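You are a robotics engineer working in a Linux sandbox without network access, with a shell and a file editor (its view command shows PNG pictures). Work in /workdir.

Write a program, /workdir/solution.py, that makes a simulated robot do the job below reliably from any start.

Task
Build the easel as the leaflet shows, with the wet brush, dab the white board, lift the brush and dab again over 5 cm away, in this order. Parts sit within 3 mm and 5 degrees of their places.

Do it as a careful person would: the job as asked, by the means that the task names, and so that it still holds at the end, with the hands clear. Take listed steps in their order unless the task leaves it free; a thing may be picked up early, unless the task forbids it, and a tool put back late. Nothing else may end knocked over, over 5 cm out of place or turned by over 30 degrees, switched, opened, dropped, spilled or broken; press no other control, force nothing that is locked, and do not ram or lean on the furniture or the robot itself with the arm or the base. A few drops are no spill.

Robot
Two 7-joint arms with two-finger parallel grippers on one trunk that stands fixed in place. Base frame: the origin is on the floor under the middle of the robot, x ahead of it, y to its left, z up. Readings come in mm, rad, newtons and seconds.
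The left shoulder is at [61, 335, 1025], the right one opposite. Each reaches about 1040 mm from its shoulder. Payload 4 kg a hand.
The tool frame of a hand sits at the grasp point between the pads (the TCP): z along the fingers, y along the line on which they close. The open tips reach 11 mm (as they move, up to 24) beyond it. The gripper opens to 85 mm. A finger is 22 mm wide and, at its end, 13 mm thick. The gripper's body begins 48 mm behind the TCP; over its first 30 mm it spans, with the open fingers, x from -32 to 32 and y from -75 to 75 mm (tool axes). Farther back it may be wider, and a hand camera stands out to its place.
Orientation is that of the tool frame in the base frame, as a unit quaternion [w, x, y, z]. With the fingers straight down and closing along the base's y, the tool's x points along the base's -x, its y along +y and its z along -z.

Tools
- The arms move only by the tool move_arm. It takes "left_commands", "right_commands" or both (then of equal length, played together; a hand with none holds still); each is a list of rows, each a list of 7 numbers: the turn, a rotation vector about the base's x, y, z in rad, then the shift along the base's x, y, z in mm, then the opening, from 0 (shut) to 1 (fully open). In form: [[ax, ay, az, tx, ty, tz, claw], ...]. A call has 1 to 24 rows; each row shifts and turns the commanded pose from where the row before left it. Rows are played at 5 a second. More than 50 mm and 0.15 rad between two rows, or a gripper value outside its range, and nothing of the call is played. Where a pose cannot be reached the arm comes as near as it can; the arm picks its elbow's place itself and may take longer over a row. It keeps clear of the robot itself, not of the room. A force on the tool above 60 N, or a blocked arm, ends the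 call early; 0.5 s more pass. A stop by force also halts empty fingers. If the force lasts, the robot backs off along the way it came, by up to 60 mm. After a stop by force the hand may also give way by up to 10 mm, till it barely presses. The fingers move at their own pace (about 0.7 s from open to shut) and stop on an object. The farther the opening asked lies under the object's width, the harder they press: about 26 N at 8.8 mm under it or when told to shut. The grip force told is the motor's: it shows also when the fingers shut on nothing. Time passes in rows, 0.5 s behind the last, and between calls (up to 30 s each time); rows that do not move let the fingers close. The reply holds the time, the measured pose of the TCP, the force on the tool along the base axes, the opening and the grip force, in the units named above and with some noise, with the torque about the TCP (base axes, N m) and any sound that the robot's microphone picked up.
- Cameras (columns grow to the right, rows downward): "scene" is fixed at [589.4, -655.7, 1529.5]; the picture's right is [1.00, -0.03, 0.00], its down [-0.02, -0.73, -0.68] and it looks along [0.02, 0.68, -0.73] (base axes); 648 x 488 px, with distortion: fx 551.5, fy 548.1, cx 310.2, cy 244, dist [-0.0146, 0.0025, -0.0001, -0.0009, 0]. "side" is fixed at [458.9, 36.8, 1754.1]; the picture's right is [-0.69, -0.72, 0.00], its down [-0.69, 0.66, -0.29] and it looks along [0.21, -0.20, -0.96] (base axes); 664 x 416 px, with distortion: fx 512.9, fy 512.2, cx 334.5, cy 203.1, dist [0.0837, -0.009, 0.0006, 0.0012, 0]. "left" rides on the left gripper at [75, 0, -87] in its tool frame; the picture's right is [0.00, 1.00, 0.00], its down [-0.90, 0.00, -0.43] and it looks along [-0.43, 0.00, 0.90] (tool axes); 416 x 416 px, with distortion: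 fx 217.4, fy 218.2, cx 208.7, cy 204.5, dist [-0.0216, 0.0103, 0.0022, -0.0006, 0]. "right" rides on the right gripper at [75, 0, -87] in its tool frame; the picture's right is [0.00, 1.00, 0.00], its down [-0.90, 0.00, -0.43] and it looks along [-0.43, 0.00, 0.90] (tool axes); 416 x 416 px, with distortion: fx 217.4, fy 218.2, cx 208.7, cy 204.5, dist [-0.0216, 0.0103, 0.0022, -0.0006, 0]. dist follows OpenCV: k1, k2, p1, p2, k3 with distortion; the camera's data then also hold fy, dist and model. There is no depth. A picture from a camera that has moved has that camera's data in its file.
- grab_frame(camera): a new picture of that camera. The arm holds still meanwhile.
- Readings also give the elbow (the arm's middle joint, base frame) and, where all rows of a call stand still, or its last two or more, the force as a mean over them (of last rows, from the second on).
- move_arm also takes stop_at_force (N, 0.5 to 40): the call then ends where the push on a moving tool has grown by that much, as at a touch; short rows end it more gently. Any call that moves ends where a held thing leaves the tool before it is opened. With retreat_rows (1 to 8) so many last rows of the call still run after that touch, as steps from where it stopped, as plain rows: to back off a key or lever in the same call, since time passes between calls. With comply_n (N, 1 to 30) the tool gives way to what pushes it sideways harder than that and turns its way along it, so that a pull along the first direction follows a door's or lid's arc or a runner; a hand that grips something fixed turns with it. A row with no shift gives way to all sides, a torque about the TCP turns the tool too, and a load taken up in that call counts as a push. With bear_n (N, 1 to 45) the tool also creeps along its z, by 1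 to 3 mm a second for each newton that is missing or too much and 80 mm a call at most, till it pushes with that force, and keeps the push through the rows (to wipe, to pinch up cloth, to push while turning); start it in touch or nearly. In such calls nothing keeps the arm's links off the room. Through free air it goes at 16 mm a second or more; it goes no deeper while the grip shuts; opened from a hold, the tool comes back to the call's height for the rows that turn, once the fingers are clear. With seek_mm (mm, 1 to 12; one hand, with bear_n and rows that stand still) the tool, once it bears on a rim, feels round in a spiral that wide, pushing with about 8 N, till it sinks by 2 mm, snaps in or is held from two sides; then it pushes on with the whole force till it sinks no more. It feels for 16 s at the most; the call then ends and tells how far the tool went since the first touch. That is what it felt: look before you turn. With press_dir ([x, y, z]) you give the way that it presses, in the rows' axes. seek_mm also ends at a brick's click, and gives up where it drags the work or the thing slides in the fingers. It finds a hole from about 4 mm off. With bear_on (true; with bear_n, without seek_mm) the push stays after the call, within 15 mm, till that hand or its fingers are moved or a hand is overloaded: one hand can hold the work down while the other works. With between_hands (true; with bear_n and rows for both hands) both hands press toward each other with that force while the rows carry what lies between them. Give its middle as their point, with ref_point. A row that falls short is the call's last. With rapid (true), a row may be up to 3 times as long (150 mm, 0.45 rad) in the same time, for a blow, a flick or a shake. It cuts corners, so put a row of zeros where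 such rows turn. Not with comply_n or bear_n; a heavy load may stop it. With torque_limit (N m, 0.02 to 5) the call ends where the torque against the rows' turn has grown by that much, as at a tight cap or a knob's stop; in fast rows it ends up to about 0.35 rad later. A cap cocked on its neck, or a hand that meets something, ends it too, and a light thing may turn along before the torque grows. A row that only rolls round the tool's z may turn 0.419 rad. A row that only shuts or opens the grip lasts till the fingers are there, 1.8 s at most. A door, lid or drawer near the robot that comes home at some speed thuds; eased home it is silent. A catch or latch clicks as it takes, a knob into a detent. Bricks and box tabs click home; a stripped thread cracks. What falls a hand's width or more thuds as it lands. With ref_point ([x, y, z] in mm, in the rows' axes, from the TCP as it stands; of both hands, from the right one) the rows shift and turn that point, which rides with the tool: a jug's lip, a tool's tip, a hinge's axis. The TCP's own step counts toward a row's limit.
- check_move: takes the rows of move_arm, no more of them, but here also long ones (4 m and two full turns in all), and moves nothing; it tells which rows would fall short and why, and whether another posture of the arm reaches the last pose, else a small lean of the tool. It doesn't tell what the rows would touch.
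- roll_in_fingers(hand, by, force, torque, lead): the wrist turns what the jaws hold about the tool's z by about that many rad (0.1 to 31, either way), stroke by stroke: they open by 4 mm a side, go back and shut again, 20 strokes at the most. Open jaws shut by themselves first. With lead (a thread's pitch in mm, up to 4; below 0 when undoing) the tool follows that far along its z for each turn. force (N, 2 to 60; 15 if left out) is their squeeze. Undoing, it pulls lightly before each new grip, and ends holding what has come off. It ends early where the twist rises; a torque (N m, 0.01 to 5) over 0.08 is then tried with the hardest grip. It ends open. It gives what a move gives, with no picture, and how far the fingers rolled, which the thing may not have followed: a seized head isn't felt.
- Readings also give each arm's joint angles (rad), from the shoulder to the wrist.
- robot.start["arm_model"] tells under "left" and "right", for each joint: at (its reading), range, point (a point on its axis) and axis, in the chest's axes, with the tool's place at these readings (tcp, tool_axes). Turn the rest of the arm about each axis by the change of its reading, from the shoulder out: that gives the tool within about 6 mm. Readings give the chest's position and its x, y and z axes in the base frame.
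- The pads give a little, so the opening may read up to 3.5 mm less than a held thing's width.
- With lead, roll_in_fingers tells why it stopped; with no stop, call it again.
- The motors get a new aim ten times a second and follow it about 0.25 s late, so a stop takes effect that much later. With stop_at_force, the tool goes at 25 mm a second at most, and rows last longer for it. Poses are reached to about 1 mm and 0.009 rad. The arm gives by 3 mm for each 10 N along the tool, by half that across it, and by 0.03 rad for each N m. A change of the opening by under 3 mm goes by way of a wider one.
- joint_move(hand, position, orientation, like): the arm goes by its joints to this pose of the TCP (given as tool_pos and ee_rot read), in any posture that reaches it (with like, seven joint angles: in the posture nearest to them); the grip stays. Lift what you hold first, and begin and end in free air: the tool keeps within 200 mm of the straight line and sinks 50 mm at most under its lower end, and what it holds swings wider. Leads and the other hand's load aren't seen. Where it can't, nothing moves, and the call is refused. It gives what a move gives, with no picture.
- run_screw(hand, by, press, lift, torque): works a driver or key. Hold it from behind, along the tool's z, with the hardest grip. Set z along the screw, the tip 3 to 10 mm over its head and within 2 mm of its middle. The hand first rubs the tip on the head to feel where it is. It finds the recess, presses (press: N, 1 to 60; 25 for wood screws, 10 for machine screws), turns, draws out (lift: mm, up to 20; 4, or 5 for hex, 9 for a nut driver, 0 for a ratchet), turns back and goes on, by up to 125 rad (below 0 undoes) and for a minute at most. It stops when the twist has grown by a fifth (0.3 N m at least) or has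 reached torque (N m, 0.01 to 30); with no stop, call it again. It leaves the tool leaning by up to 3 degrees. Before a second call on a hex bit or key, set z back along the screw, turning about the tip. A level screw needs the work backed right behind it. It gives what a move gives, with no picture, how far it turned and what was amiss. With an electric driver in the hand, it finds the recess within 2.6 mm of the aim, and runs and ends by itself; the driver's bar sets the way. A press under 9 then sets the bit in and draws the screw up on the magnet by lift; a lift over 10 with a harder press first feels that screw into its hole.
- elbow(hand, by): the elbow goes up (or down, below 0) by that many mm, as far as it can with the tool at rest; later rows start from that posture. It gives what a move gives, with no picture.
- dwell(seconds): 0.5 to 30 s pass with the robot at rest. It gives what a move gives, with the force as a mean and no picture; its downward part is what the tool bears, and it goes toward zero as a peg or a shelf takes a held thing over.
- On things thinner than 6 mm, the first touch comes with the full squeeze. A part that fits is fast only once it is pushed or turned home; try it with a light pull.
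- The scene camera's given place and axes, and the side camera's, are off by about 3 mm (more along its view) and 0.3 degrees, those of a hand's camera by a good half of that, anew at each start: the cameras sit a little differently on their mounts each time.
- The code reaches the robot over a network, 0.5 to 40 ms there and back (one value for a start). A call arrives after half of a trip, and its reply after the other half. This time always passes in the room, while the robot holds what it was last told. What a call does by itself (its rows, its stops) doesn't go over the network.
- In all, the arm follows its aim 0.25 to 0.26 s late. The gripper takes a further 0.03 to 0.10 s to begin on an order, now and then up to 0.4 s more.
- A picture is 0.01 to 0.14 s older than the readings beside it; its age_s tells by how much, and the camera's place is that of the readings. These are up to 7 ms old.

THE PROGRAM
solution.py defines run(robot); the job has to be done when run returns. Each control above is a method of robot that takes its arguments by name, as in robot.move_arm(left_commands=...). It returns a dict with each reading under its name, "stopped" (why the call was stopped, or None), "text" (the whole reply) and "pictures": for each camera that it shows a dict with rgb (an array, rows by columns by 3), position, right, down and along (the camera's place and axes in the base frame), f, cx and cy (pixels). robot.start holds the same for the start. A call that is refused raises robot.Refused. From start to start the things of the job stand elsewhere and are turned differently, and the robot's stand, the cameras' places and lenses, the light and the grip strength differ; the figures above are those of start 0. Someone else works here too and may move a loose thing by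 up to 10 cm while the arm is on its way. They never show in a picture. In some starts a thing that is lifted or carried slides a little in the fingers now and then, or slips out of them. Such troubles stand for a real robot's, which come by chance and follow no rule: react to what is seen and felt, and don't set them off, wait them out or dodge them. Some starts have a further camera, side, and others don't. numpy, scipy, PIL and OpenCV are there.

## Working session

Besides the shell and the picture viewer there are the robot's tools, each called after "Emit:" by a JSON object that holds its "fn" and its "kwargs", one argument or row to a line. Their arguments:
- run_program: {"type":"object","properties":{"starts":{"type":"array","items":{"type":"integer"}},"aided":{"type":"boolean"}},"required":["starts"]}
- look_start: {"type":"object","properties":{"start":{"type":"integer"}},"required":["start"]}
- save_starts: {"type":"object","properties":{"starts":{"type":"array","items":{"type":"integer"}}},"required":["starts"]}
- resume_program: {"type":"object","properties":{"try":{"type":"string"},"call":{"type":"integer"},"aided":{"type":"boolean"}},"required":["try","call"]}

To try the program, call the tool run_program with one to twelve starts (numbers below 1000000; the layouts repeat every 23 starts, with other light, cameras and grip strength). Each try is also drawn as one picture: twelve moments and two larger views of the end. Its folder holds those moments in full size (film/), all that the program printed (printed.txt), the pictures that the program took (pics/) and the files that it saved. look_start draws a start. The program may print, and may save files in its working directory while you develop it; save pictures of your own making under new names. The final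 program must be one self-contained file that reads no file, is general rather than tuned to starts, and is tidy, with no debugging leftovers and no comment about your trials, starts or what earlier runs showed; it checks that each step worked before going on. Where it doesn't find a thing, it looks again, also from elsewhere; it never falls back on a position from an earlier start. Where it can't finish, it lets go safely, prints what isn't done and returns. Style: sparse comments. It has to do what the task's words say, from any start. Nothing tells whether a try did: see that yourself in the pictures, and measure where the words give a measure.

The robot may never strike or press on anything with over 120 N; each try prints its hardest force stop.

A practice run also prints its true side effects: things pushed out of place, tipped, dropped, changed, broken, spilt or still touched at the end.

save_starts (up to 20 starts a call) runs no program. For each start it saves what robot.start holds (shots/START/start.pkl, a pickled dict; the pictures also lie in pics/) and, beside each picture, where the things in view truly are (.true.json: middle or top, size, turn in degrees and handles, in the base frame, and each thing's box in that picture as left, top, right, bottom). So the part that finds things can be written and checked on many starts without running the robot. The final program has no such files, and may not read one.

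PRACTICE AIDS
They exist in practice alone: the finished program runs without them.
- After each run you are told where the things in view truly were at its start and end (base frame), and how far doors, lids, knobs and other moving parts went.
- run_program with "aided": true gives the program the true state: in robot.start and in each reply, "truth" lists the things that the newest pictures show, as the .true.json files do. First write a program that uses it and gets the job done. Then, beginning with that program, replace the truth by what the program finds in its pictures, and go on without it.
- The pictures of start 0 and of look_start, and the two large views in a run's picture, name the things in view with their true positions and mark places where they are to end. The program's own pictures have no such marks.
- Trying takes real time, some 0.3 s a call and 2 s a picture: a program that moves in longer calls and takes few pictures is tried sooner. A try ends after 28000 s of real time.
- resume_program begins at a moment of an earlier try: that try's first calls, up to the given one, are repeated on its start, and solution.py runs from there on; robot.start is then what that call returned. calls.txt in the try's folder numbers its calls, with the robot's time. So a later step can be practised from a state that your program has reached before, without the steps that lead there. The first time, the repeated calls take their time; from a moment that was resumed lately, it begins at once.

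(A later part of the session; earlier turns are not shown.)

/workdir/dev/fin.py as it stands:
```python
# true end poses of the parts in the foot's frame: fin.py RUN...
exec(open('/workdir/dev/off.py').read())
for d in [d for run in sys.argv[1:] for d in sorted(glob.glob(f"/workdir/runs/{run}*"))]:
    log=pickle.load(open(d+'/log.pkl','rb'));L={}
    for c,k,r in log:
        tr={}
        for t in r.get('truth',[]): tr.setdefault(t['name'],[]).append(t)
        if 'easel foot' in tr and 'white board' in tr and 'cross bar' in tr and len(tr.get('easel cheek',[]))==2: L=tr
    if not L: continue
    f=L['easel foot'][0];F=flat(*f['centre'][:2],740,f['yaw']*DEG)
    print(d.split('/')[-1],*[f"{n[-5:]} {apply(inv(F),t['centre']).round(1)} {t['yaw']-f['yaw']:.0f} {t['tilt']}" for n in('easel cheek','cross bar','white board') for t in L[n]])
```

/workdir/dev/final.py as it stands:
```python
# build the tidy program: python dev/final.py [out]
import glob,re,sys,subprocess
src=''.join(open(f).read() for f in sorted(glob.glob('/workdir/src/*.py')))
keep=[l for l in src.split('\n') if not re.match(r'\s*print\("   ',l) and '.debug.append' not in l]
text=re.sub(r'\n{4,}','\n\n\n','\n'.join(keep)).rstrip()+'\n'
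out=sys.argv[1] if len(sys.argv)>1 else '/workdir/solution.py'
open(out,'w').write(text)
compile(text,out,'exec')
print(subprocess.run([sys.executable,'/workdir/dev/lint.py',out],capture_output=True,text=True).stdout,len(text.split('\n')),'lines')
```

Emit:
{"fn": "run_program", "kwargs": {
  "starts": [64,68,46,47,50,52,53,54,56,57,59,61],
  "aided": true
}}

```text
start 64: the program ran to its end; ended at 730 s after 359 calls; force stops 0; side effects: none; picture: runs/042_start64/film.png
truly, at the start (base frame, mm): easel foot middle [705.0, -46.0, 752.0], turned 49.0 degrees; easel cheek middle [609.0, 214.0, 827.0], turned -106.0 degrees; easel cheek middle [597.0, 173.0, 827.0], turned -106.0 degrees; cross bar middle [585.0, 133.0, 764.0], turned -16.0 degrees; white board middle [850.0, -280.0, 848.0], turned -111.0 degrees; wet brush middle [595.0, -284.0, 768.0], turned -92.0 degrees; brush rest middle [595.0, -284.0, 755.0], turned -92.0 degrees
truly, at the end (base frame, mm): easel foot middle [571.0, -26.0, 752.0], turned -98.0 degrees; easel cheek middle [578.0, 18.0, 828.0], turned -98.0 degrees; easel cheek middle [566.0, -71.0, 828.0], turned -98.0 degrees; cross bar middle [600.0, -30.0, 824.0], turned -98.0 degrees; white board middle [569.0, -27.0, 888.0], turned -98.0 degrees; wet brush middle [596.0, -283.0, 768.0], turned -94.0 degrees; grey joint bracket middle [575.0, -535.0, 756.0], turned -90.0 degrees; grey joint bracket middle [575.0, -450.0, 756.0], turned -90.0 degrees; arm turntable middle [590.0, -645.0, 753.0], turned -90.0 degrees; blue servo middle [685.0, -465.0, 760.0], turned -90.0 degrees; blue servo middle [685.0, -555.0, 760.0], turned -90.0 degrees; brush rest middle [597.0, -284.0, 755.0], turned -94.0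 degrees; blue servo middle [705.0, -645.0, 760.0], turned -90.0 degrees; long link middle [794.0, -465.0, 790.0], turned -90.0 degrees; short link middle [794.0, -530.0, 781.0], turned -90.0 degrees

start 68: the program ran to its end; ended at 555 s after 288 calls; force stops 0; side effects: none; picture: runs/042_start68/film.png
truly, at the start (base frame, mm): easel foot middle [687.0, -56.0, 752.0], turned 174.0 degrees; easel cheek middle [633.0, 211.0, 827.0], turned -62.0 degrees; easel cheek middle [653.0, 174.0, 827.0], turned -62.0 degrees; cross bar middle [672.0, 137.0, 764.0], turned 28.0 degrees; white board middle [871.0, -253.0, 848.0], turned -118.0 degrees; wet brush middle [580.0, -202.0, 768.0], turned -92.0 degrees; brush rest middle [580.0, -202.0, 755.0], turned -92.0 degrees; mixing slab middle [745.0, -245.0, 746.0], turned -90.0 degrees; easel parts holder middle [652.0, 173.0, 749.0], turned -62.0 degrees; grey joint bracket middle [625.0, -450.0, 756.0], turned -90.0 degrees; mini canvas middle [650.0, 385.0, 748.0], turned -85.0 degrees
truly, at the end (base frame, mm): easel foot middle [624.0, 6.0, 752.0], turned -87.0 degrees; easel cheek middle [623.0, 51.0, 828.0], turned -87.0 degrees; easel cheek middle [628.0, -39.0, 828.0], turned -87.0 degrees; cross bar middle [654.0, 7.0, 824.0], turned 93.0 degrees; white board middle [623.0, 5.0, 888.0], turned -87.0 degrees; wet brush middle [581.0, -203.0, 768.0], turned -92.0 degrees; grey joint bracket middle [625.0, -535.0, 756.0], turned -90.0 degrees; grey joint bracket middle [625.0, -450.0, 756.0], turned -90.0 degrees; mini canvas middle [650.0, 385.0, 748.0], turned -85.0 degrees; arm turntable middle [640.0, -645.0, 753.0], turned -90.0 degrees; blue servo middle [735.0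, -465.0, 760.0], turned -90.0 degrees; blue servo middle [735.0, -555.0, 760.0], turned -90.0 degrees

start 46: the program ran to its end; ended at 582 s after 290 calls; force stops 0; side effects: none; picture: runs/042_start46/film.png
truly, at the start (base frame, mm): easel foot middle [686.0, -40.0, 752.0], turned -175.0 degrees; easel cheek middle [698.0, 171.0, 827.0], turned -60.0 degrees; easel cheek middle [719.0, 134.0, 827.0], turned -60.0 degrees; cross bar middle [739.0, 97.0, 764.0], turned 30.0 degrees; white board middle [841.0, -190.0, 848.0], turned -93.0 degrees; wet brush middle [548.0, -233.0, 768.0], turned -71.0 degrees; mini canvas middle [600.0, 385.0, 748.0], turned -85.0 degrees; brush rest middle [548.0, -233.0, 755.0], turned -71.0 degrees; easel parts holder middle [718.0, 134.0, 749.0], turned -60.0 degrees; paint set middle [710.0, 375.0, 749.0], turned -94.0 degrees; grey joint bracket middle [575.0, -450.0, 756.0], turned -90.0 degrees; mixing slab middle [695.0, -245.0, 746.0], turned -90.0 degrees; blue servo middle [685.0, -465.0, 760.0], turned -90.0 degrees; grey joint bracket middle [575.0, -535.0, 756.0], turned -90.0 degrees
truly, at the end (base frame, mm): easel foot middle [581.0, -7.0, 752.0], turned -95.0 degrees; easel cheek middle [586.0, 39.0, 828.0], turned -95.0 degrees; easel cheek middle [578.0, -52.0, 828.0], turned -95.0 degrees; cross bar middle [611.0, -9.0, 824.0], turned 85.0 degrees; white board middle [580.0, -6.0, 888.0], turned -95.0 degrees; wet brush middle [548.0, -234.0, 768.0], turned -72.0 degrees; grey joint bracket middle [575.0, -535.0, 756.0], turned -90.0 degrees; arm turntable middle [590.0, -645.0, 753.0], turned -90.0 degrees; grey joint bracket middle [575.0, -450.0, 756.0], turned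 -90.0 degrees; mini canvas middle [600.0, 385.0, 748.0], turned -85.0 degrees; blue servo middle [685.0, -555.0, 760.0], turned -90.0 degrees; blue servo middle [705.0, -645.0, 760.0], turned -90.0 degrees; blue servo middle [685.0, -465.0, 760.0], turned -90.0 degrees; paint set middle [710.0, 375.0, 749.0], turned -94.0 degrees; test stand middle [640.0, -866.0, 841.0], turned -90.0 degrees; short link middle [794.0, -530.0, 781.0], turned -90.0 degrees

start 47: the program ran to its end; ended at 694 s after 345 calls; force stops 0; side effects: none; picture: runs/042_start47/film.png
truly, at the start (base frame, mm): easel foot middle [656.0, 67.0, 752.0], turned -176.0 degrees; easel cheek middle [603.0, 329.0, 827.0], turned -75.0 degrees; easel cheek middle [613.0, 288.0, 827.0], turned -75.0 degrees; cross bar middle [623.0, 247.0, 764.0], turned 15.0 degrees; white board middle [839.0, -41.0, 848.0], turned -95.0 degrees; wet brush middle [577.0, -167.0, 768.0], turned -106.0 degrees; brush rest middle [577.0, -167.0, 755.0], turned -106.0 degrees; mixing slab middle [695.0, -145.0, 746.0], turned -90.0 degrees; grey joint bracket middle [575.0, -350.0, 756.0], turned -90.0 degrees; easel parts holder middle [612.0, 288.0, 749.0], turned -75.0 degrees
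truly, at the end (base frame, mm): easel foot middle [627.0, 73.0, 752.0], turned -107.0 degrees; easel cheek middle [641.0, 116.0, 828.0], turned -107.0 degrees; easel cheek middle [615.0, 29.0, 828.0], turned -106.0 degrees; cross bar middle [656.0, 64.0, 824.0], turned 73.0 degrees; white board middle [626.0, 73.0, 888.0], turned -107.0 degrees; wet brush middle [578.0, -166.0, 768.0], turned -106.0 degrees; mini canvas middle [600.0, 485.0, 748.0], turned -85.0 degrees; arm turntable middle [590.0, -545.0, 753.0], turned -90.0 degrees; grey joint bracket middle [575.0, -435.0, 756.0], turned -90.0 degrees; test stand middle [640.0, -766.0, 841.0], turned -90.0 degrees; blue servo middle [705.0, -545.0, 760.0], turned -90.0 degrees; paint set middle [710.0, 475.0, 749.0], turned -94.0 degrees; blue servo middle [685.0, -455.0, 760.0], turned -90.0 degrees; easel parts holder middle [612.0, 288.0, 749.0], turned -75.0 degrees; grey joint bracket middle [575.0, -350.0, 756.0], turned -90.0 degrees; blue servo middle [685.0, -365.0, 760.0], turned -90.0 degrees

start 50: the program ran to its end; ended at 571 s after 277 calls; force stops 0; side effects: none; picture: runs/042_start50/film.png
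truly, at the start (base frame, mm): easel foot middle [631.0, 27.0, 752.0], turned -159.0 degrees; easel cheek middle [707.0, 268.0, 827.0], turned -90.0 degrees; easel cheek middle [707.0, 226.0, 827.0], turned -90.0 degrees; cross bar middle [706.0, 184.0, 764.0], turned 0.0 degrees; white board middle [843.0, -146.0, 848.0], turned -98.0 degrees; wet brush middle [557.0, -222.0, 768.0], turned -110.0 degrees; brush rest middle [557.0, -222.0, 755.0], turned -110.0 degrees; easel parts holder middle [706.0, 226.0, 749.0], turned -90.0 degrees; mini canvas middle [600.0, 435.0, 748.0], turned -85.0 degrees; mixing slab middle [695.0, -195.0, 746.0], turned -90.0 degrees; grey joint bracket middle [575.0, -400.0, 756.0], turned -90.0 degrees; paint set middle [710.0, 425.0, 749.0], turned -94.0 degrees; blue servo middle [685.0, -415.0, 760.0], turned -90.0 degrees; grey joint bracket middle [575.0, -485.0, 756.0], turned -90.0 degrees; white board holder middle [843.0, -146.0, 765.0], turned -98.0 degrees; long link middle [794.0, -415.0, 790.0], turned -90.0 degrees
truly, at the end (base frame, mm): easel foot middle [601.0, 37.0, 752.0], turned -100.0 degrees; easel cheek middle [610.0, 81.0, 828.0], turned -100.0 degrees; easel cheek middle [595.0, -8.0, 828.0], turned -100.0 degrees; cross bar middle [631.0, 31.0, 824.0], turned 80.0 degrees; white board middle [600.0, 37.0, 888.0], turned -100.0 degrees; wet brush middle [557.0, -222.0, 768.0], turned -110.0 degrees; grey joint bracket middle [575.0, -485.0, 756.0], turned -90.0 degrees; grey joint bracket middle [575.0, -400.0, 756.0], turned -90.0 degrees; arm turntable middle [590.0, -595.0, 753.0], turned -90.0 degrees; blue servo middle [685.0, -505.0, 760.0], turned -90.0 degrees; blue servo middle [685.0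, -415.0, 760.0], turned -90.0 degrees; blue servo middle [705.0, -595.0, 760.0], turned -90.0 degrees; brush rest middle [557.0, -222.0, 755.0], turned -110.0 degrees; short link middle [794.0, -480.0, 781.0], turned -90.0 degrees; long link middle [794.0, -415.0, 790.0], turned -90.0 degrees

start 52: the program ran to its end; ended at 496 s after 265 calls; force stops 0; side effects: none; picture: runs/042_start52/film.png
truly, at the start (base frame, mm): easel foot middle [697.0, -3.0, 752.0], turned -90.0 degrees; easel cheek middle [717.0, 247.0, 827.0], turned -93.0 degrees; easel cheek middle [714.0, 205.0, 827.0], turned -93.0 degrees; cross bar middle [711.0, 163.0, 764.0], turned -3.0 degrees; white board middle [800.0, -193.0, 848.0], turned -85.0 degrees; wet brush middle [555.0, -226.0, 768.0], turned -115.0 degrees; easel parts holder middle [713.0, 205.0, 749.0], turned -93.0 degrees; mini canvas middle [600.0, 435.0, 748.0], turned -85.0 degrees; brush rest middle [555.0, -226.0, 755.0], turned -115.0 degrees; paint set middle [710.0, 425.0, 749.0], turned -94.0 degrees
truly, at the end (base frame, mm): easel foot middle [601.0, 27.0, 752.0], turned -99.0 degrees; easel cheek middle [610.0, 71.0, 828.0], turned -100.0 degrees; easel cheek middle [595.0, -18.0, 828.0], turned -100.0 degrees; cross bar middle [631.0, 22.0, 824.0], turned 81.0 degrees; white board middle [600.0, 26.0, 888.0], turned -100.0 degrees; wet brush middle [554.0, -229.0, 768.0], turned -115.0 degrees; mini canvas middle [600.0, 435.0, 748.0], turned -85.0 degrees; grey joint bracket middle [575.0, -400.0, 756.0], turned -90.0 degrees; grey joint bracket middle [575.0, -485.0, 756.0], turned -90.0 degrees; paint set middle [710.0, 425.0, 749.0], turned -94.0 degrees; blue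 servo middle [685.0, -415.0, 760.0], turned -90.0 degrees; arm turntable middle [590.0, -595.0, 753.0], turned -90.0 degrees; blue servo middle [685.0, -505.0, 760.0], turned -90.0 degrees; brush rest middle [555.0, -226.0, 755.0], turned -115.0 degrees

start 53: the program ran to its end; ended at 650 s after 347 calls; force stops 0; side effects: none; picture: runs/042_start53/film.png
truly, at the start (base frame, mm): easel foot middle [602.0, 4.0, 752.0], turned -16.0 degrees; easel cheek middle [656.0, 228.0, 827.0], turned -61.0 degrees; easel cheek middle [676.0, 192.0, 827.0], turned -61.0 degrees; cross bar middle [696.0, 155.0, 764.0], turned 29.0 degrees; white board middle [840.0, -238.0, 848.0], turned -111.0 degrees; wet brush middle [592.0, -225.0, 768.0], turned -99.0 degrees; brush rest middle [592.0, -225.0, 755.0], turned -99.0 degrees; mini canvas middle [600.0, 435.0, 748.0], turned -85.0 degrees; grey joint bracket middle [575.0, -400.0, 756.0], turned -90.0 degrees; mixing slab middle [695.0, -195.0, 746.0], turned -90.0 degrees
truly, at the end (base frame, mm): easel foot middle [568.0, -4.0, 752.0], turned -95.0 degrees; easel cheek middle [573.0, 41.0, 828.0], turned -95.0 degrees; easel cheek middle [566.0, -49.0, 828.0], turned -95.0 degrees; cross bar middle [598.0, -6.0, 824.0], turned 85.0 degrees; white board middle [567.0, -5.0, 888.0], turned -95.0 degrees; wet brush middle [592.0, -225.0, 768.0], turned -100.0 degrees; grey joint bracket middle [575.0, -485.0, 756.0], turned -90.0 degrees; grey joint bracket middle [575.0, -400.0, 756.0], turned -90.0 degrees; arm turntable middle [590.0, -595.0, 753.0], turned -90.0 degrees; blue servo middle [685.0, -505.0, 760.0], turned -90.0 degrees; blue servo middle [685.0, -415.0, 760.0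], turned -90.0 degrees; blue servo middle [705.0, -595.0, 760.0], turned -90.0 degrees; mini canvas middle [600.0, 435.0, 748.0], turned -85.0 degrees; brush rest middle [592.0, -225.0, 755.0], turned -99.0 degrees; short link middle [794.0, -480.0, 781.0], turned -90.0 degrees; long link middle [794.0, -415.0, 790.0], turned -90.0 degrees

start 54: the program ran to its end; ended at 634 s after 357 calls; force stops 0; side effects: none; picture: runs/042_start54/film.png
truly, at the start (base frame, mm): easel foot middle [695.0, -32.0, 752.0], turned -178.0 degrees; easel cheek middle [613.0, 175.0, 827.0], turned -90.0 degrees; easel cheek middle [613.0, 133.0, 827.0], turned -90.0 degrees; cross bar middle [613.0, 91.0, 764.0], turned 0.0 degrees; white board middle [823.0, -279.0, 848.0], turned -126.0 degrees; wet brush middle [555.0, -250.0, 768.0], turned -98.0 degrees; brush rest middle [555.0, -250.0, 755.0], turned -98.0 degrees; grey joint bracket middle [575.0, -450.0, 756.0], turned -90.0 degrees; mixing slab middle [695.0, -245.0, 746.0], turned -90.0 degrees; mini canvas middle [600.0, 385.0, 748.0], turned -85.0 degrees; blue servo middle [685.0, -465.0, 760.0], turned -90.0 degrees; grey joint bracket middle [575.0, -535.0, 756.0], turned -90.0 degrees
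truly, at the end (base frame, mm): easel foot middle [570.0, -58.0, 752.0], turned -89.0 degrees; easel cheek middle [571.0, -13.0, 828.0], turned -89.0 degrees; easel cheek middle [572.0, -103.0, 828.0], turned -89.0 degrees; cross bar middle [600.0, -57.0, 824.0], turned -89.0 degrees; white board middle [569.0, -59.0, 888.0], turned -90.0 degrees; wet brush middle [555.0, -251.0, 768.0], turned -98.0 degrees; grey joint bracket middle [575.0, -535.0, 756.0], turned -90.0 degrees; grey joint bracket middle [575.0, -450.0, 756.0], turned -90.0 degrees; mini canvas middle [600.0, 385.0, 748.0], turned -85.0 degrees; arm turntable middle [590.0, -645.0, 753.0], turned -90.0 degrees; blue servo middle [685.0, -465.0, 760.0], turned -90.0 degrees; blue servo middle [685.0, -555.0, 760.0], turned -90.0 degrees; brush rest middle [555.0, -250.0, 755.0], turned -98.0 degrees; blue servo middle [705.0, -645.0, 760.0], turned -90.0 degrees; paint set middle [710.0, 375.0, 749.0], turned -94.0 degrees; long link middle [794.0, -465.0, 790.0], turned -90.0 degrees

start 56: the program ran to its end; ended at 633 s after 328 calls; force stops 0; side effects: none; picture: runs/042_start56/film.png
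truly, at the start (base frame, mm): easel foot middle [654.0, 18.0, 752.0], turned 90.0 degrees; easel cheek middle [695.0, 248.0, 827.0], turned -106.0 degrees; easel cheek middle [683.0, 208.0, 827.0], turned -106.0 degrees; cross bar middle [670.0, 168.0, 764.0], turned -16.0 degrees; white board middle [806.0, -225.0, 848.0], turned -108.0 degrees; wet brush middle [560.0, -133.0, 768.0], turned -94.0 degrees; brush rest middle [560.0, -133.0, 755.0], turned -94.0 degrees; mixing slab middle [695.0, -195.0, 746.0], turned -90.0 degrees; grey joint bracket middle [575.0, -400.0, 756.0], turned -90.0 degrees; white board holder middle [806.0, -225.0, 765.0], turned -108.0 degrees; mini canvas middle [600.0, 435.0, 748.0], turned -85.0 degrees; blue servo middle [685.0, -415.0, 760.0], turned -90.0 degrees; easel parts holder middle [682.0, 208.0, 749.0], turned -106.0 degrees; grey joint bracket middle [575.0, -485.0, 756.0], turned -90.0 degrees; paint set middle [710.0, 425.0, 749.0], turned -94.0 degrees; long link middle [794.0, -415.0, 790.0], turned -90.0 degrees
truly, at the end (base frame, mm): easel foot middle [569.0, 56.0, 752.0], turned -89.0 degrees; easel cheek middle [570.0, 101.0, 828.0], turned -89.0 degrees; easel cheek middle [571.0, 11.0, 828.0], turned -89.0 degrees; cross bar middle [599.0, 57.0, 824.0], turned -89.0 degrees; white board middle [568.0, 55.0, 888.0], turned -89.0 degrees; wet brush middle [561.0, -133.0, 768.0], turned -95.0 degrees; grey joint bracket middle [575.0, -400.0, 756.0], turned -90.0 degrees; grey joint bracket middle [575.0, -485.0, 756.0], turned -90.0 degrees; mini canvas middle [600.0, 435.0, 748.0], turned -85.0 degrees; arm turntable middle [590.0, -595.0, 753.0], turned -90.0 degrees; blue servo middle [685.0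, -415.0, 760.0], turned -90.0 degrees; blue servo middle [685.0, -505.0, 760.0], turned -90.0 degrees; paint set middle [710.0, 425.0, 749.0], turned -94.0 degrees; blue servo middle [705.0, -595.0, 760.0], turned -90.0 degrees; long link middle [794.0, -415.0, 790.0], turned -90.0 degrees; short link middle [794.0, -480.0, 781.0], turned -90.0 degrees

start 57: the program ran to its end; ended at 558 s after 291 calls; force stops 0; side effects: none; picture: runs/042_start57/film.png
truly, at the start (base frame, mm): easel foot middle [624.0, 18.0, 752.0], turned -60.0 degrees; easel cheek middle [647.0, 268.0, 827.0], turned -113.0 degrees; easel cheek middle [630.0, 229.0, 827.0], turned -113.0 degrees; cross bar middle [613.0, 191.0, 764.0], turned -23.0 degrees; white board middle [818.0, -227.0, 848.0], turned -112.0 degrees; wet brush middle [558.0, -230.0, 768.0], turned -61.0 degrees; brush rest middle [558.0, -230.0, 755.0], turned -61.0 degrees; grey joint bracket middle [575.0, -400.0, 756.0], turned -90.0 degrees; mixing slab middle [695.0, -195.0, 746.0], turned -90.0 degrees
truly, at the end (base frame, mm): easel foot middle [576.0, 17.0, 752.0], turned -100.0 degrees; easel cheek middle [585.0, 61.0, 828.0], turned -100.0 degrees; easel cheek middle [570.0, -28.0, 828.0], turned -100.0 degrees; cross bar middle [606.0, 12.0, 824.0], turned -100.0 degrees; white board middle [575.0, 18.0, 888.0], turned -100.0 degrees; wet brush middle [558.0, -231.0, 768.0], turned -61.0 degrees; grey joint bracket middle [575.0, -485.0, 756.0], turned -90.0 degrees; grey joint bracket middle [575.0, -400.0, 756.0], turned -90.0 degrees; arm turntable middle [590.0, -595.0, 753.0], turned -90.0 degrees; blue servo middle [685.0, -505.0, 760.0], turned -90.0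 degrees; blue servo middle [685.0, -415.0, 760.0], turned -90.0 degrees; blue servo middle [705.0, -595.0, 760.0], turned -90.0 degrees; mini canvas middle [600.0, 435.0, 748.0], turned -85.0 degrees; brush rest middle [558.0, -230.0, 755.0], turned -61.0 degrees; short link middle [794.0, -480.0, 781.0], turned -90.0 degrees; long link middle [794.0, -415.0, 790.0], turned -90.0 degrees

start 59: the program ran to its end; ended at 655 s after 340 calls; force stops 0; side effects: none; picture: runs/042_start59/film.png
truly, at the start (base frame, mm): easel foot middle [653.0, 14.0, 752.0], turned -8.0 degrees; easel cheek middle [612.0, 242.0, 827.0], turned -88.0 degrees; easel cheek middle [613.0, 200.0, 827.0], turned -88.0 degrees; cross bar middle [614.0, 158.0, 764.0], turned 2.0 degrees; white board middle [829.0, -160.0, 848.0], turned -85.0 degrees; wet brush middle [578.0, -181.0, 768.0], turned -83.0 degrees; easel parts holder middle [612.0, 200.0, 749.0], turned -88.0 degrees; mini canvas middle [600.0, 435.0, 748.0], turned -85.0 degrees; brush rest middle [578.0, -181.0, 755.0], turned -83.0 degrees; paint set middle [710.0, 425.0, 749.0], turned -94.0 degrees
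truly, at the end (base frame, mm): easel foot middle [573.0, 6.0, 752.0], turned -96.0 degrees; easel cheek middle [579.0, 51.0, 828.0], turned -96.0 degrees; easel cheek middle [570.0, -39.0, 828.0], turned -96.0 degrees; cross bar middle [603.0, 3.0, 824.0], turned 84.0 degrees; white board middle [572.0, 6.0, 888.0], turned -96.0 degrees; wet brush middle [577.0, -181.0, 768.0], turned -83.0 degrees; mini canvas middle [600.0, 435.0, 748.0], turned -85.0 degrees; paint set middle [710.0, 425.0, 749.0], turned -94.0 degrees; arm turntable middle [590.0, -595.0, 753.0], turned -90.0 degrees; grey joint bracket middle [575.0, -485.0, 756.0], turned -90.0 degrees

start 61: the program ran to its end; ended at 786 s after 392 calls; force stops 0; side effects: none; picture: runs/042_start61/film.png
truly, at the start (base frame, mm): easel foot middle [713.0, -129.0, 752.0], turned 80.0 degrees; easel cheek middle [701.0, 158.0, 827.0], turned -76.0 degrees; easel cheek middle [711.0, 118.0, 827.0], turned -76.0 degrees; cross bar middle [720.0, 77.0, 764.0], turned 14.0 degrees; white board middle [847.0, -246.0, 848.0], turned -93.0 degrees; wet brush middle [570.0, -186.0, 768.0], turned -77.0 degrees; mini canvas middle [600.0, 335.0, 748.0], turned -85.0 degrees; easel parts holder middle [710.0, 117.0, 749.0], turned -76.0 degrees; paint set middle [710.0, 325.0, 749.0], turned -94.0 degrees; brush rest middle [570.0, -186.0, 755.0], turned -77.0 degrees
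truly, at the end (base frame, mm): easel foot middle [572.0, -6.0, 752.0], turned -87.0 degrees; easel cheek middle [571.0, 39.0, 828.0], turned -88.0 degrees; easel cheek middle [575.0, -51.0, 828.0], turned -87.0 degrees; cross bar middle [602.0, -5.0, 824.0], turned 93.0 degrees; white board middle [571.0, -7.0, 888.0], turned -87.0 degrees; wet brush middle [570.0, -187.0, 768.0], turned -75.0 degrees; grey joint bracket middle [575.0, -585.0, 756.0], turned -90.0 degrees; mini canvas middle [600.0, 335.0, 748.0], turned -85.0 degrees; grey joint bracket middle [575.0, -500.0, 756.0], turned -90.0 degrees; arm turntable middle [590.0, -695.0, 753.0], turned -90.0 degrees; paint set middle [710.0, 325.0, 749.0], turned -94.0 degrees; blue servo middle [685.0, -605.0, 760.0], turned -90.0 degrees
```

```bash
cd /workdir; for r in runs/042_*; do n=$(basename $r); echo "--- $n"; grep -h "Setback\|Not done\|Stopped\|FAIL\|locate\|search\|hand over\|mark\|== end" $r/debug.txt | cut -c1-140; python dev/fin.py $n 2>&1 | tail -6; done 2>&1 | head -170; python dev/ev.py 042
```

```text
--- 042_start46
   mark [ -2.3  -32.99  89.77]
   mark [-2.3  40.02 91.97]
== end call 290 t 582 cpu 119 
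042_start46 cheek [-46.3   1.   88. ] 0 1 cheek [45.1  0.9 88. ] 0 0 s bar [-0.6 30.1 84. ] 180 0 board [ -0.9  -1.1 148. ] 0 75
--- 042_start47
   mark [ -2.3  -33.23  91.36]
   mark [-2.3  38.33 90.91]
== end call 345 t 694 cpu 146 
042_start47 cheek [-45.2   0.8  88. ] 0 0 cheek [45.6  1.4 88. ] 1 0 s bar [ 0.1 30.4 84. ] 180 0 board [  0.3  -1.  148. ] 0 75
--- 042_start50
   mark [ -2.3  -34.82  90.49]
   mark [-2.3  36.66 89.68]
== end call 277 t 570 cpu 129 
042_start50 cheek [-44.9   1.2  88. ] 0 0 cheek [45.4  1.9 88. ] 0 0 s bar [ 0.7 30.6 84. ] 180 0 board [  0.2  -1.  148. ] 0 75
--- 042_start52
   mark [ -2.3  -33.57  90.25]
   mark [-2.3  37.95 91.17]
== end call 265 t 496 cpu 99 
042_start52 cheek [-44.9   2.   88. ] -1 0 cheek [45.4  1.1 88. ] -1 0 s bar [ 0.2 30.4 84. ] 180 0 board [  1.1  -0.8 148. ] -1 75
--- 042_start53
   mark [ -2.3  -34.12  91.79]
   mark [-2.3  38.23 90.  ]
== end call 347 t 650 cpu 121 
042_start53 cheek [-45.3   1.1  88. ] 0 1 cheek [45.   1.9 88. ] 0 0 s bar [-0.6 30.1 84. ] 180 0 board [  1.1  -0.9 148. ] 0 75
--- 042_start54
   mark [ -2.3  -33.03  91.97]
   mark [-2.3  38.74 91.64]
== end call 357 t 634 cpu 108 
042_start54 cheek [-45.    1.8  88. ] 0 0 cheek [45.   1.2 88. ] 0 0 s bar [-0.5 30.  84. ] 0 0 board [  1.  -1. 148.] -1 75
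--- 042_start56
   mark [ -2.3  -32.94  90.88]
   mark [-2.3  39.36 91.97]
== end call 328 t 632 cpu 113 
042_start56 cheek [-45.    1.8  88. ] 0 0 cheek [45.   1.2 88. ] 0 0 s bar [-0.5 30.  84. ] 0 0 board [  1.  -1. 148.] 0 75
--- 042_start57
   mark [ -2.3  -35.66  90.76]
   mark [-2.3  35.64 90.39]
== end call 291 t 558 cpu 116 
042_start57 cheek [-44.9   1.2  88. ] 0 0 cheek [45.4  1.9 88. ] 0 0 s bar [-0.3 30.4 84. ] 0 0 board [ -0.8  -1.2 148. ] 0 75
--- 042_start59
   mark [ -2.3  -35.04  90.53]
   mark [-2.3  37.24 92.91]
== end call 340 t 654 cpu 119 
042_start59 cheek [-45.4   1.3  88. ] 0 0 cheek [45.1  1.7 88. ] 0 0 s bar [-0.2 30.1 84. ] 180 0 board [  0.1  -1.  148. ] 0 75
--- 042_start61
   search foot
   mark [ -2.3  -33.11  90.29]
   mark [-2.3  40.04 91.95]
== end call 392 t 786 cpu 139 
042_start61 cheek [-45.    1.4  88. ] -1 0 cheek [45.1  0.6 88. ] 0 0 s bar [ 0.6 30.  84. ] 180 0 board [  0.9  -1.1 148. ] 0 75
--- 042_start64
   mark [ -2.3  -33.13  88.53]
   mark [-2.3  38.61 89.38]
== end call 359 t 730 cpu 142 
042_start64 cheek [-44.5   0.8  88. ] 0 0 cheek [45.3  1.3 88. ] 0 0 s bar [-0.1 29.3 84. ] 0 0 board [  1.3  -1.8 148. ] 0 75
--- 042_start68
   mark [ -2.3  -33.36  91.99]
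   mark [-2.3  38.68 90.35]
== end call 288 t 555 cpu 108 
042_start68 cheek [-45.    1.4  88. ] 0 0 cheek [45.1  1.6 88. ] 0 0 s bar [ 0.6 30.  84. ] 180 0 board [  0.9  -1.1 148. ] 0 75
042_start46
   [(290, 'check')]
   c0@96 easel cheek slid [-41.4   0.3  40.2]
   bar@180 cross bar slid [-0.1  0.   2.6]
   bar@181 cross bar slid [-0.4  0.7  4.3]
   board@210 white board holder moved [ -1.  -1.   0. -14.]
   board@217 white board slid [-4.6 -0.1  3.5]
042_start47
   [(345, 'check')]
   c0@111 easel cheek slid [-2.8  0.1  2.9]
   c1@171 easel cheek slid [-1.9  0.   3.4]
   board@249 white board holder moved [-5. -2.  0. -9.]
042_start50
   [(277, 'check')]
   board@202 white board holder moved [-2. -1.  0. -9.]
042_start52
   [(265, 'check')]
   board@189 white board holder moved [-2.  1.  0.  7.]
   back@242 wet brush slid [-2.6  0.4  0.6]
042_start53
   [(347, 'check')]
   d0@306 wet brush slid [-3.5  0.3  0.1]
042_start54
   [(357, 'check')]
   c0@148 easel cheek slid [-16.8   0.5  22.4]
   board@276 white board slid [ 3.7 -0.9  2.3]
   back@328 wet brush slid [-2.6  0.3 -1.1]
042_start56
   [(328, 'check')]
   c0@141 easel cheek slid [-10.6  -0.9   8.4]
   c1@180 easel cheek slid [-3.3  0.1  4.7]
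   back@304 wet brush slid [-2.8  0.8 -0.3]
042_start57
   [(291, 'check')]
   c0@101 easel cheek slid [-4.8  0.3  6.4]
042_start59
   [(340, 'check')]
   board@246 white board holder moved [-3.  0.  0.  7.]
042_start61
   [(392, 'check')]
   survey@39 easel foot moved [-22.  45.   0.   2.]
   bar@271 cross bar slid [-0.1 -0.2  4.1]
   board@301 white board holder moved [ -1.   1.   0. -20.]
   board@316 white board slid [-2.   0.5 -2.3]
042_start64
   [(359, 'check')]
   c0@166 easel cheek slid [-7.   0.1  7.8]
   board@275 white board slid [ 4.4 -0.6  1.2]
042_start68
   [(288, 'check')]
   bar@183 cross bar slid [-0.5  0.4  5.5]
```

```bash
cd /workdir; python dev/final.py /tmp/final.py; cat dev/lint.py; awk 'length>125{print FNR": "length}' /tmp/final.py | wc -l; awk 'length>130{print FNR": "$0}' /tmp/final.py; grep -n "print(\|debug\|truth\|xyz\|open(" /tmp/final.py; python -m pyflakes /tmp/final.py
```

```text
longest line 170 over 130: 11
 2073 lines
# crude unused-name check: python dev/lint.py FILE
import ast,sys,collections,builtins,re
s=open(sys.argv[1]).read();t=ast.parse(s)
words=collections.Counter(re.findall(r'[A-Za-z_]\w*',s))
for n in ast.walk(t):
    if isinstance(n,(ast.FunctionDef,ast.ClassDef)) and words[n.name]<2 and n.name!='run': print('unused def',n.name)
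    if isinstance(n,ast.alias) and words[n.asname or n.name]<2: print('unused import',n.name)
    if isinstance(n,ast.Attribute) and isinstance(n.ctx,ast.Store) and words[n.attr]<2: print('unused attr',n.attr)
glob={x.id for n in t.body if isinstance(n,ast.Assign) for x in ast.walk(n) if isinstance(x,ast.Name) and isinstance(x.ctx,ast.Store)}
for g in glob:
    if words[g]<2: print('unused global',g)
glob|={n.name for n in t.body if isinstance(n,(ast.FunctionDef,ast.ClassDef))}|{a.asname or a.name for n in ast.walk(t) if isinstance(n,(ast.Import,ast.ImportFrom)) for a in n.names}|set(dir(builtins))
tops=[n for n in t.body if isinstance(n,ast.FunctionDef)]+[m for n in t.body if isinstance(n,ast.ClassDef) for m in n.body if isinstance(m,ast.FunctionDef)]
for f in tops:
    st={x.id for x in ast.walk(f) if isinstance(x,ast.Name) and isinstance(x.ctx,ast.Store)}|{x.arg for x in ast.walk(f) if isinstance(x,ast.arg)}|{x.name for x in ast.walk(f) if isinstance(x,(ast.FunctionDef,ast.ExceptHandler)) and x is not f}
    ld={x.id for x in ast.walk(f) if isinstance(x,ast.Name) and isinstance(x.ctx,ast.Load)}
    for n in st-ld-{'_','self',None}: print(f.name,'unused local',n)
    for n in ld-st-glob: print(f.name,'UNDEFINED',n)
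print('longest line',max(map(len,s.split('\n'))),'over 130:',sum(len(l)>130 for l in s.split('\n')))
23
238: BRUSH = Shape(DIM, [rod(-90, 0.6, -84, 2.6), rod(-84, 2.6, -40, 4.7), rod(-40, 4.7, 15, 6), rod(15, 6, 42, 5.7), rod(42, 5.7, 80, 3.8),
610:     links = [[-4, half + 23, tip - 49, 11], [4, half + 23, tip - 49, 11], [0, half / 2 + 46, tip / 2 - 47, 10], [-7, half + 9, tip - 46, 10], [7, half + 9, tip - 46, 10],
837:         easy = (chain.strain(postures) < chain.strain(q) + 1) & (chain.room(postures) > np.minimum(chain.room(q) - 0.01, 0.15)).all(-1)
919:         path = paths[np.argmax(np.minimum(places[:, 2], self.world.table + 380) + self.clearance(ends) - 20 * self.chain.strain(ends))]
1066:         total = sum(np.einsum("pks,ks->p", sample(image, view.project(placed)), weights[:, :4]) for view, image in zip(views, blurred))
1208:     x, y, yaw = np.meshgrid(*(start[i] + steps[i] * (np.arange(2 * n + 1) - n) for i, n in enumerate((17, 17, 27))), indexing="ij")
1612:             plans += [(costs.min() + more + 3 * (not direct), direct, arm, q_put, np.where(costs < costs.min() + more + 1, costs, np.inf))
1666:                 arm, hold = self.reach_for(thing, [hold for hold in thing.way.holds() if group is thing.home[0] or not hold.twist], base, places)
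1726:         holds = [hold for hold in thing.way.holds() + thing.way.other_holds() if not hold.twist and not hold.press and has_room(hold)]
1774:                 i = arm.travel(goals @ back, costs, 0 if last else 3, lambda i, q: arm.chain.follow(q, [ends[i] @ back]) is not None)
1902:             arm.travel([shift(Z * 40) @ foot.T @ press], margin=6, check=lambda i, q: arm.chain.follow(q, path @ press) is not None)
2002:            print(f"Not done: the {' and the '.join(amiss)} did not stay in place.")
2044:                print(f"Setback: {trouble}.")
2071:            print(f"Stopped, as {trouble}. Not done: {'; '.join(name for name, _ in steps[done:])}.")
python3.13: No module named pyflakes
```

```bash
cd /workdir; awk 'length>120 && $0 !~ /print\("   /{print FILENAME":"FNR": "$0}' src/*.py | wc -l;  awk 'length>125 && $0 !~ /print\("   /{print FILENAME":"FNR": "$0}' src/*.py
```

```text
51
src/b_shapes.py:122: BRUSH = Shape(DIM, [rod(-90, 0.6, -84, 2.6), rod(-84, 2.6, -40, 4.7), rod(-40, 4.7, 15, 6), rod(15, 6, 42, 5.7), rod(42, 5.7, 80, 3.8),
src/b_shapes.py:199:                 ((10, 110), (25, 100), (40, 100), (25, 150), (45, 160), (55, 195)), (0, 4, 8, 11, 14, 17, 20), (1, -1), (1, -1))]
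src/c_sight.py:37:         self.K = np.array([[picture["f"], 0, picture["cx"]], [0, picture.get("fy", picture["f"]), picture["cy"]], [0, 0, 1.0]])
src/c_sight.py:150:         grid = at[:, None, None] + normal[:, None, None] * steps[:, None, None] + along[:, None, None] * np.arange(-1, 2)[:, None]
src/c_sight.py:164:         return points, across * np.abs(gain), share @ steps / share.sum(1) * (height > 0), ramp(height, 0.04, 0.16) * plain, plain
src/d_arm.py:22:     links = [[-4, half + 23, tip - 49, 11], [4, half + 23, tip - 49, 11], [0, half / 2 + 46, tip / 2 - 47, 10], [-7, half + 9, tip - 46, 10], [7, half + 9, tip - 46, 10],
src/e_drive.py:118:         easy = (chain.strain(postures) < chain.strain(q) + 1) & (chain.room(postures) > np.minimum(chain.room(q) - 0.01, 0.15)).all(-1)
src/e_drive.py:181:             if q is None or not free(q, 0.25).all() or not free(np.linspace(np.vstack([self.q, q[:-1]]), q, 5)[1:-1], 0.25).all():
src/e_drive.py:200:         path = paths[np.argmax(np.minimum(places[:, 2], self.world.table + 380) + self.clearance(ends) - 20 * self.chain.strain(ends))]
src/f_world.py:82:     weights = np.vstack([np.tile(np.eye(5)[shade] * weight / len(points), (len(points), 1)) for points, shade, weight in probes])
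src/f_world.py:88:         total = sum(np.einsum("pks,ks->p", sample(image, view.project(placed)), weights[:, :4]) for view, image in zip(views, blurred))
src/f_world.py:92:     seen = sum(sample(image[..., shape.shade], view.project(spots).reshape(-1, 3, 2)).ravel() for view, image in zip(views, maps))
src/f_world.py:97:     middles = random.choice(spots, len(R), p=odds / odds.sum()) - np.einsum("pij,pj->pi", R, random.choice(points[:50], len(R)))
src/f_x_slide.py:13:     x, y, yaw = np.meshgrid(*(start[i] + steps[i] * (np.arange(2 * n + 1) - n) for i, n in enumerate((17, 17, 27))), indexing="ij")
src/g_job.py:126:                 top, bottom, end = view.project(apply(self.foot.T, [(0, side * 65, 18), (0, side * 65, 0), (1, side * 65, 18)]))
src/h_hands.py:116:         """Bring an open hand before the thing, for the easiest hold that also serves at one of the places, if any are given."""
src/h_hands.py:139:             plans += [(costs.min() + more + 3 * (not direct), direct, arm, q_put, np.where(costs < costs.min() + more + 1, costs, np.inf))
src/h_hands.py:197:                 arm, hold = self.reach_for(thing, [hold for hold in thing.way.holds() if group is thing.home[0] or not hold.twist], base, places)
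src/h_hands.py:244:             costs = [s for place, p, s in zip(places, q, strain) if s < 10 and taker.serves(p, thing, hold.grip, base.T @ place)]
src/h_hands.py:251:             (these, radii), (those, sizes) = giver.chain.balls(q, theirs), taker.chain.balls(q_take[i], hand_balls(hold.opening))
src/h_hands.py:258:         holds = [hold for hold in thing.way.holds() + thing.way.other_holds() if not hold.twist and not hold.press and has_room(hold)]
src/h_hands.py:307:                 i = arm.travel(goals @ back, costs, 0 if last else 3, lambda i, q: arm.chain.follow(q, [ends[i] @ back]) is not None)
src/h_hands.py:442:             arm.travel([shift(Z * 40) @ foot.T @ press], margin=6, check=lambda i, q: arm.chain.follow(q, path @ press) is not None)
```

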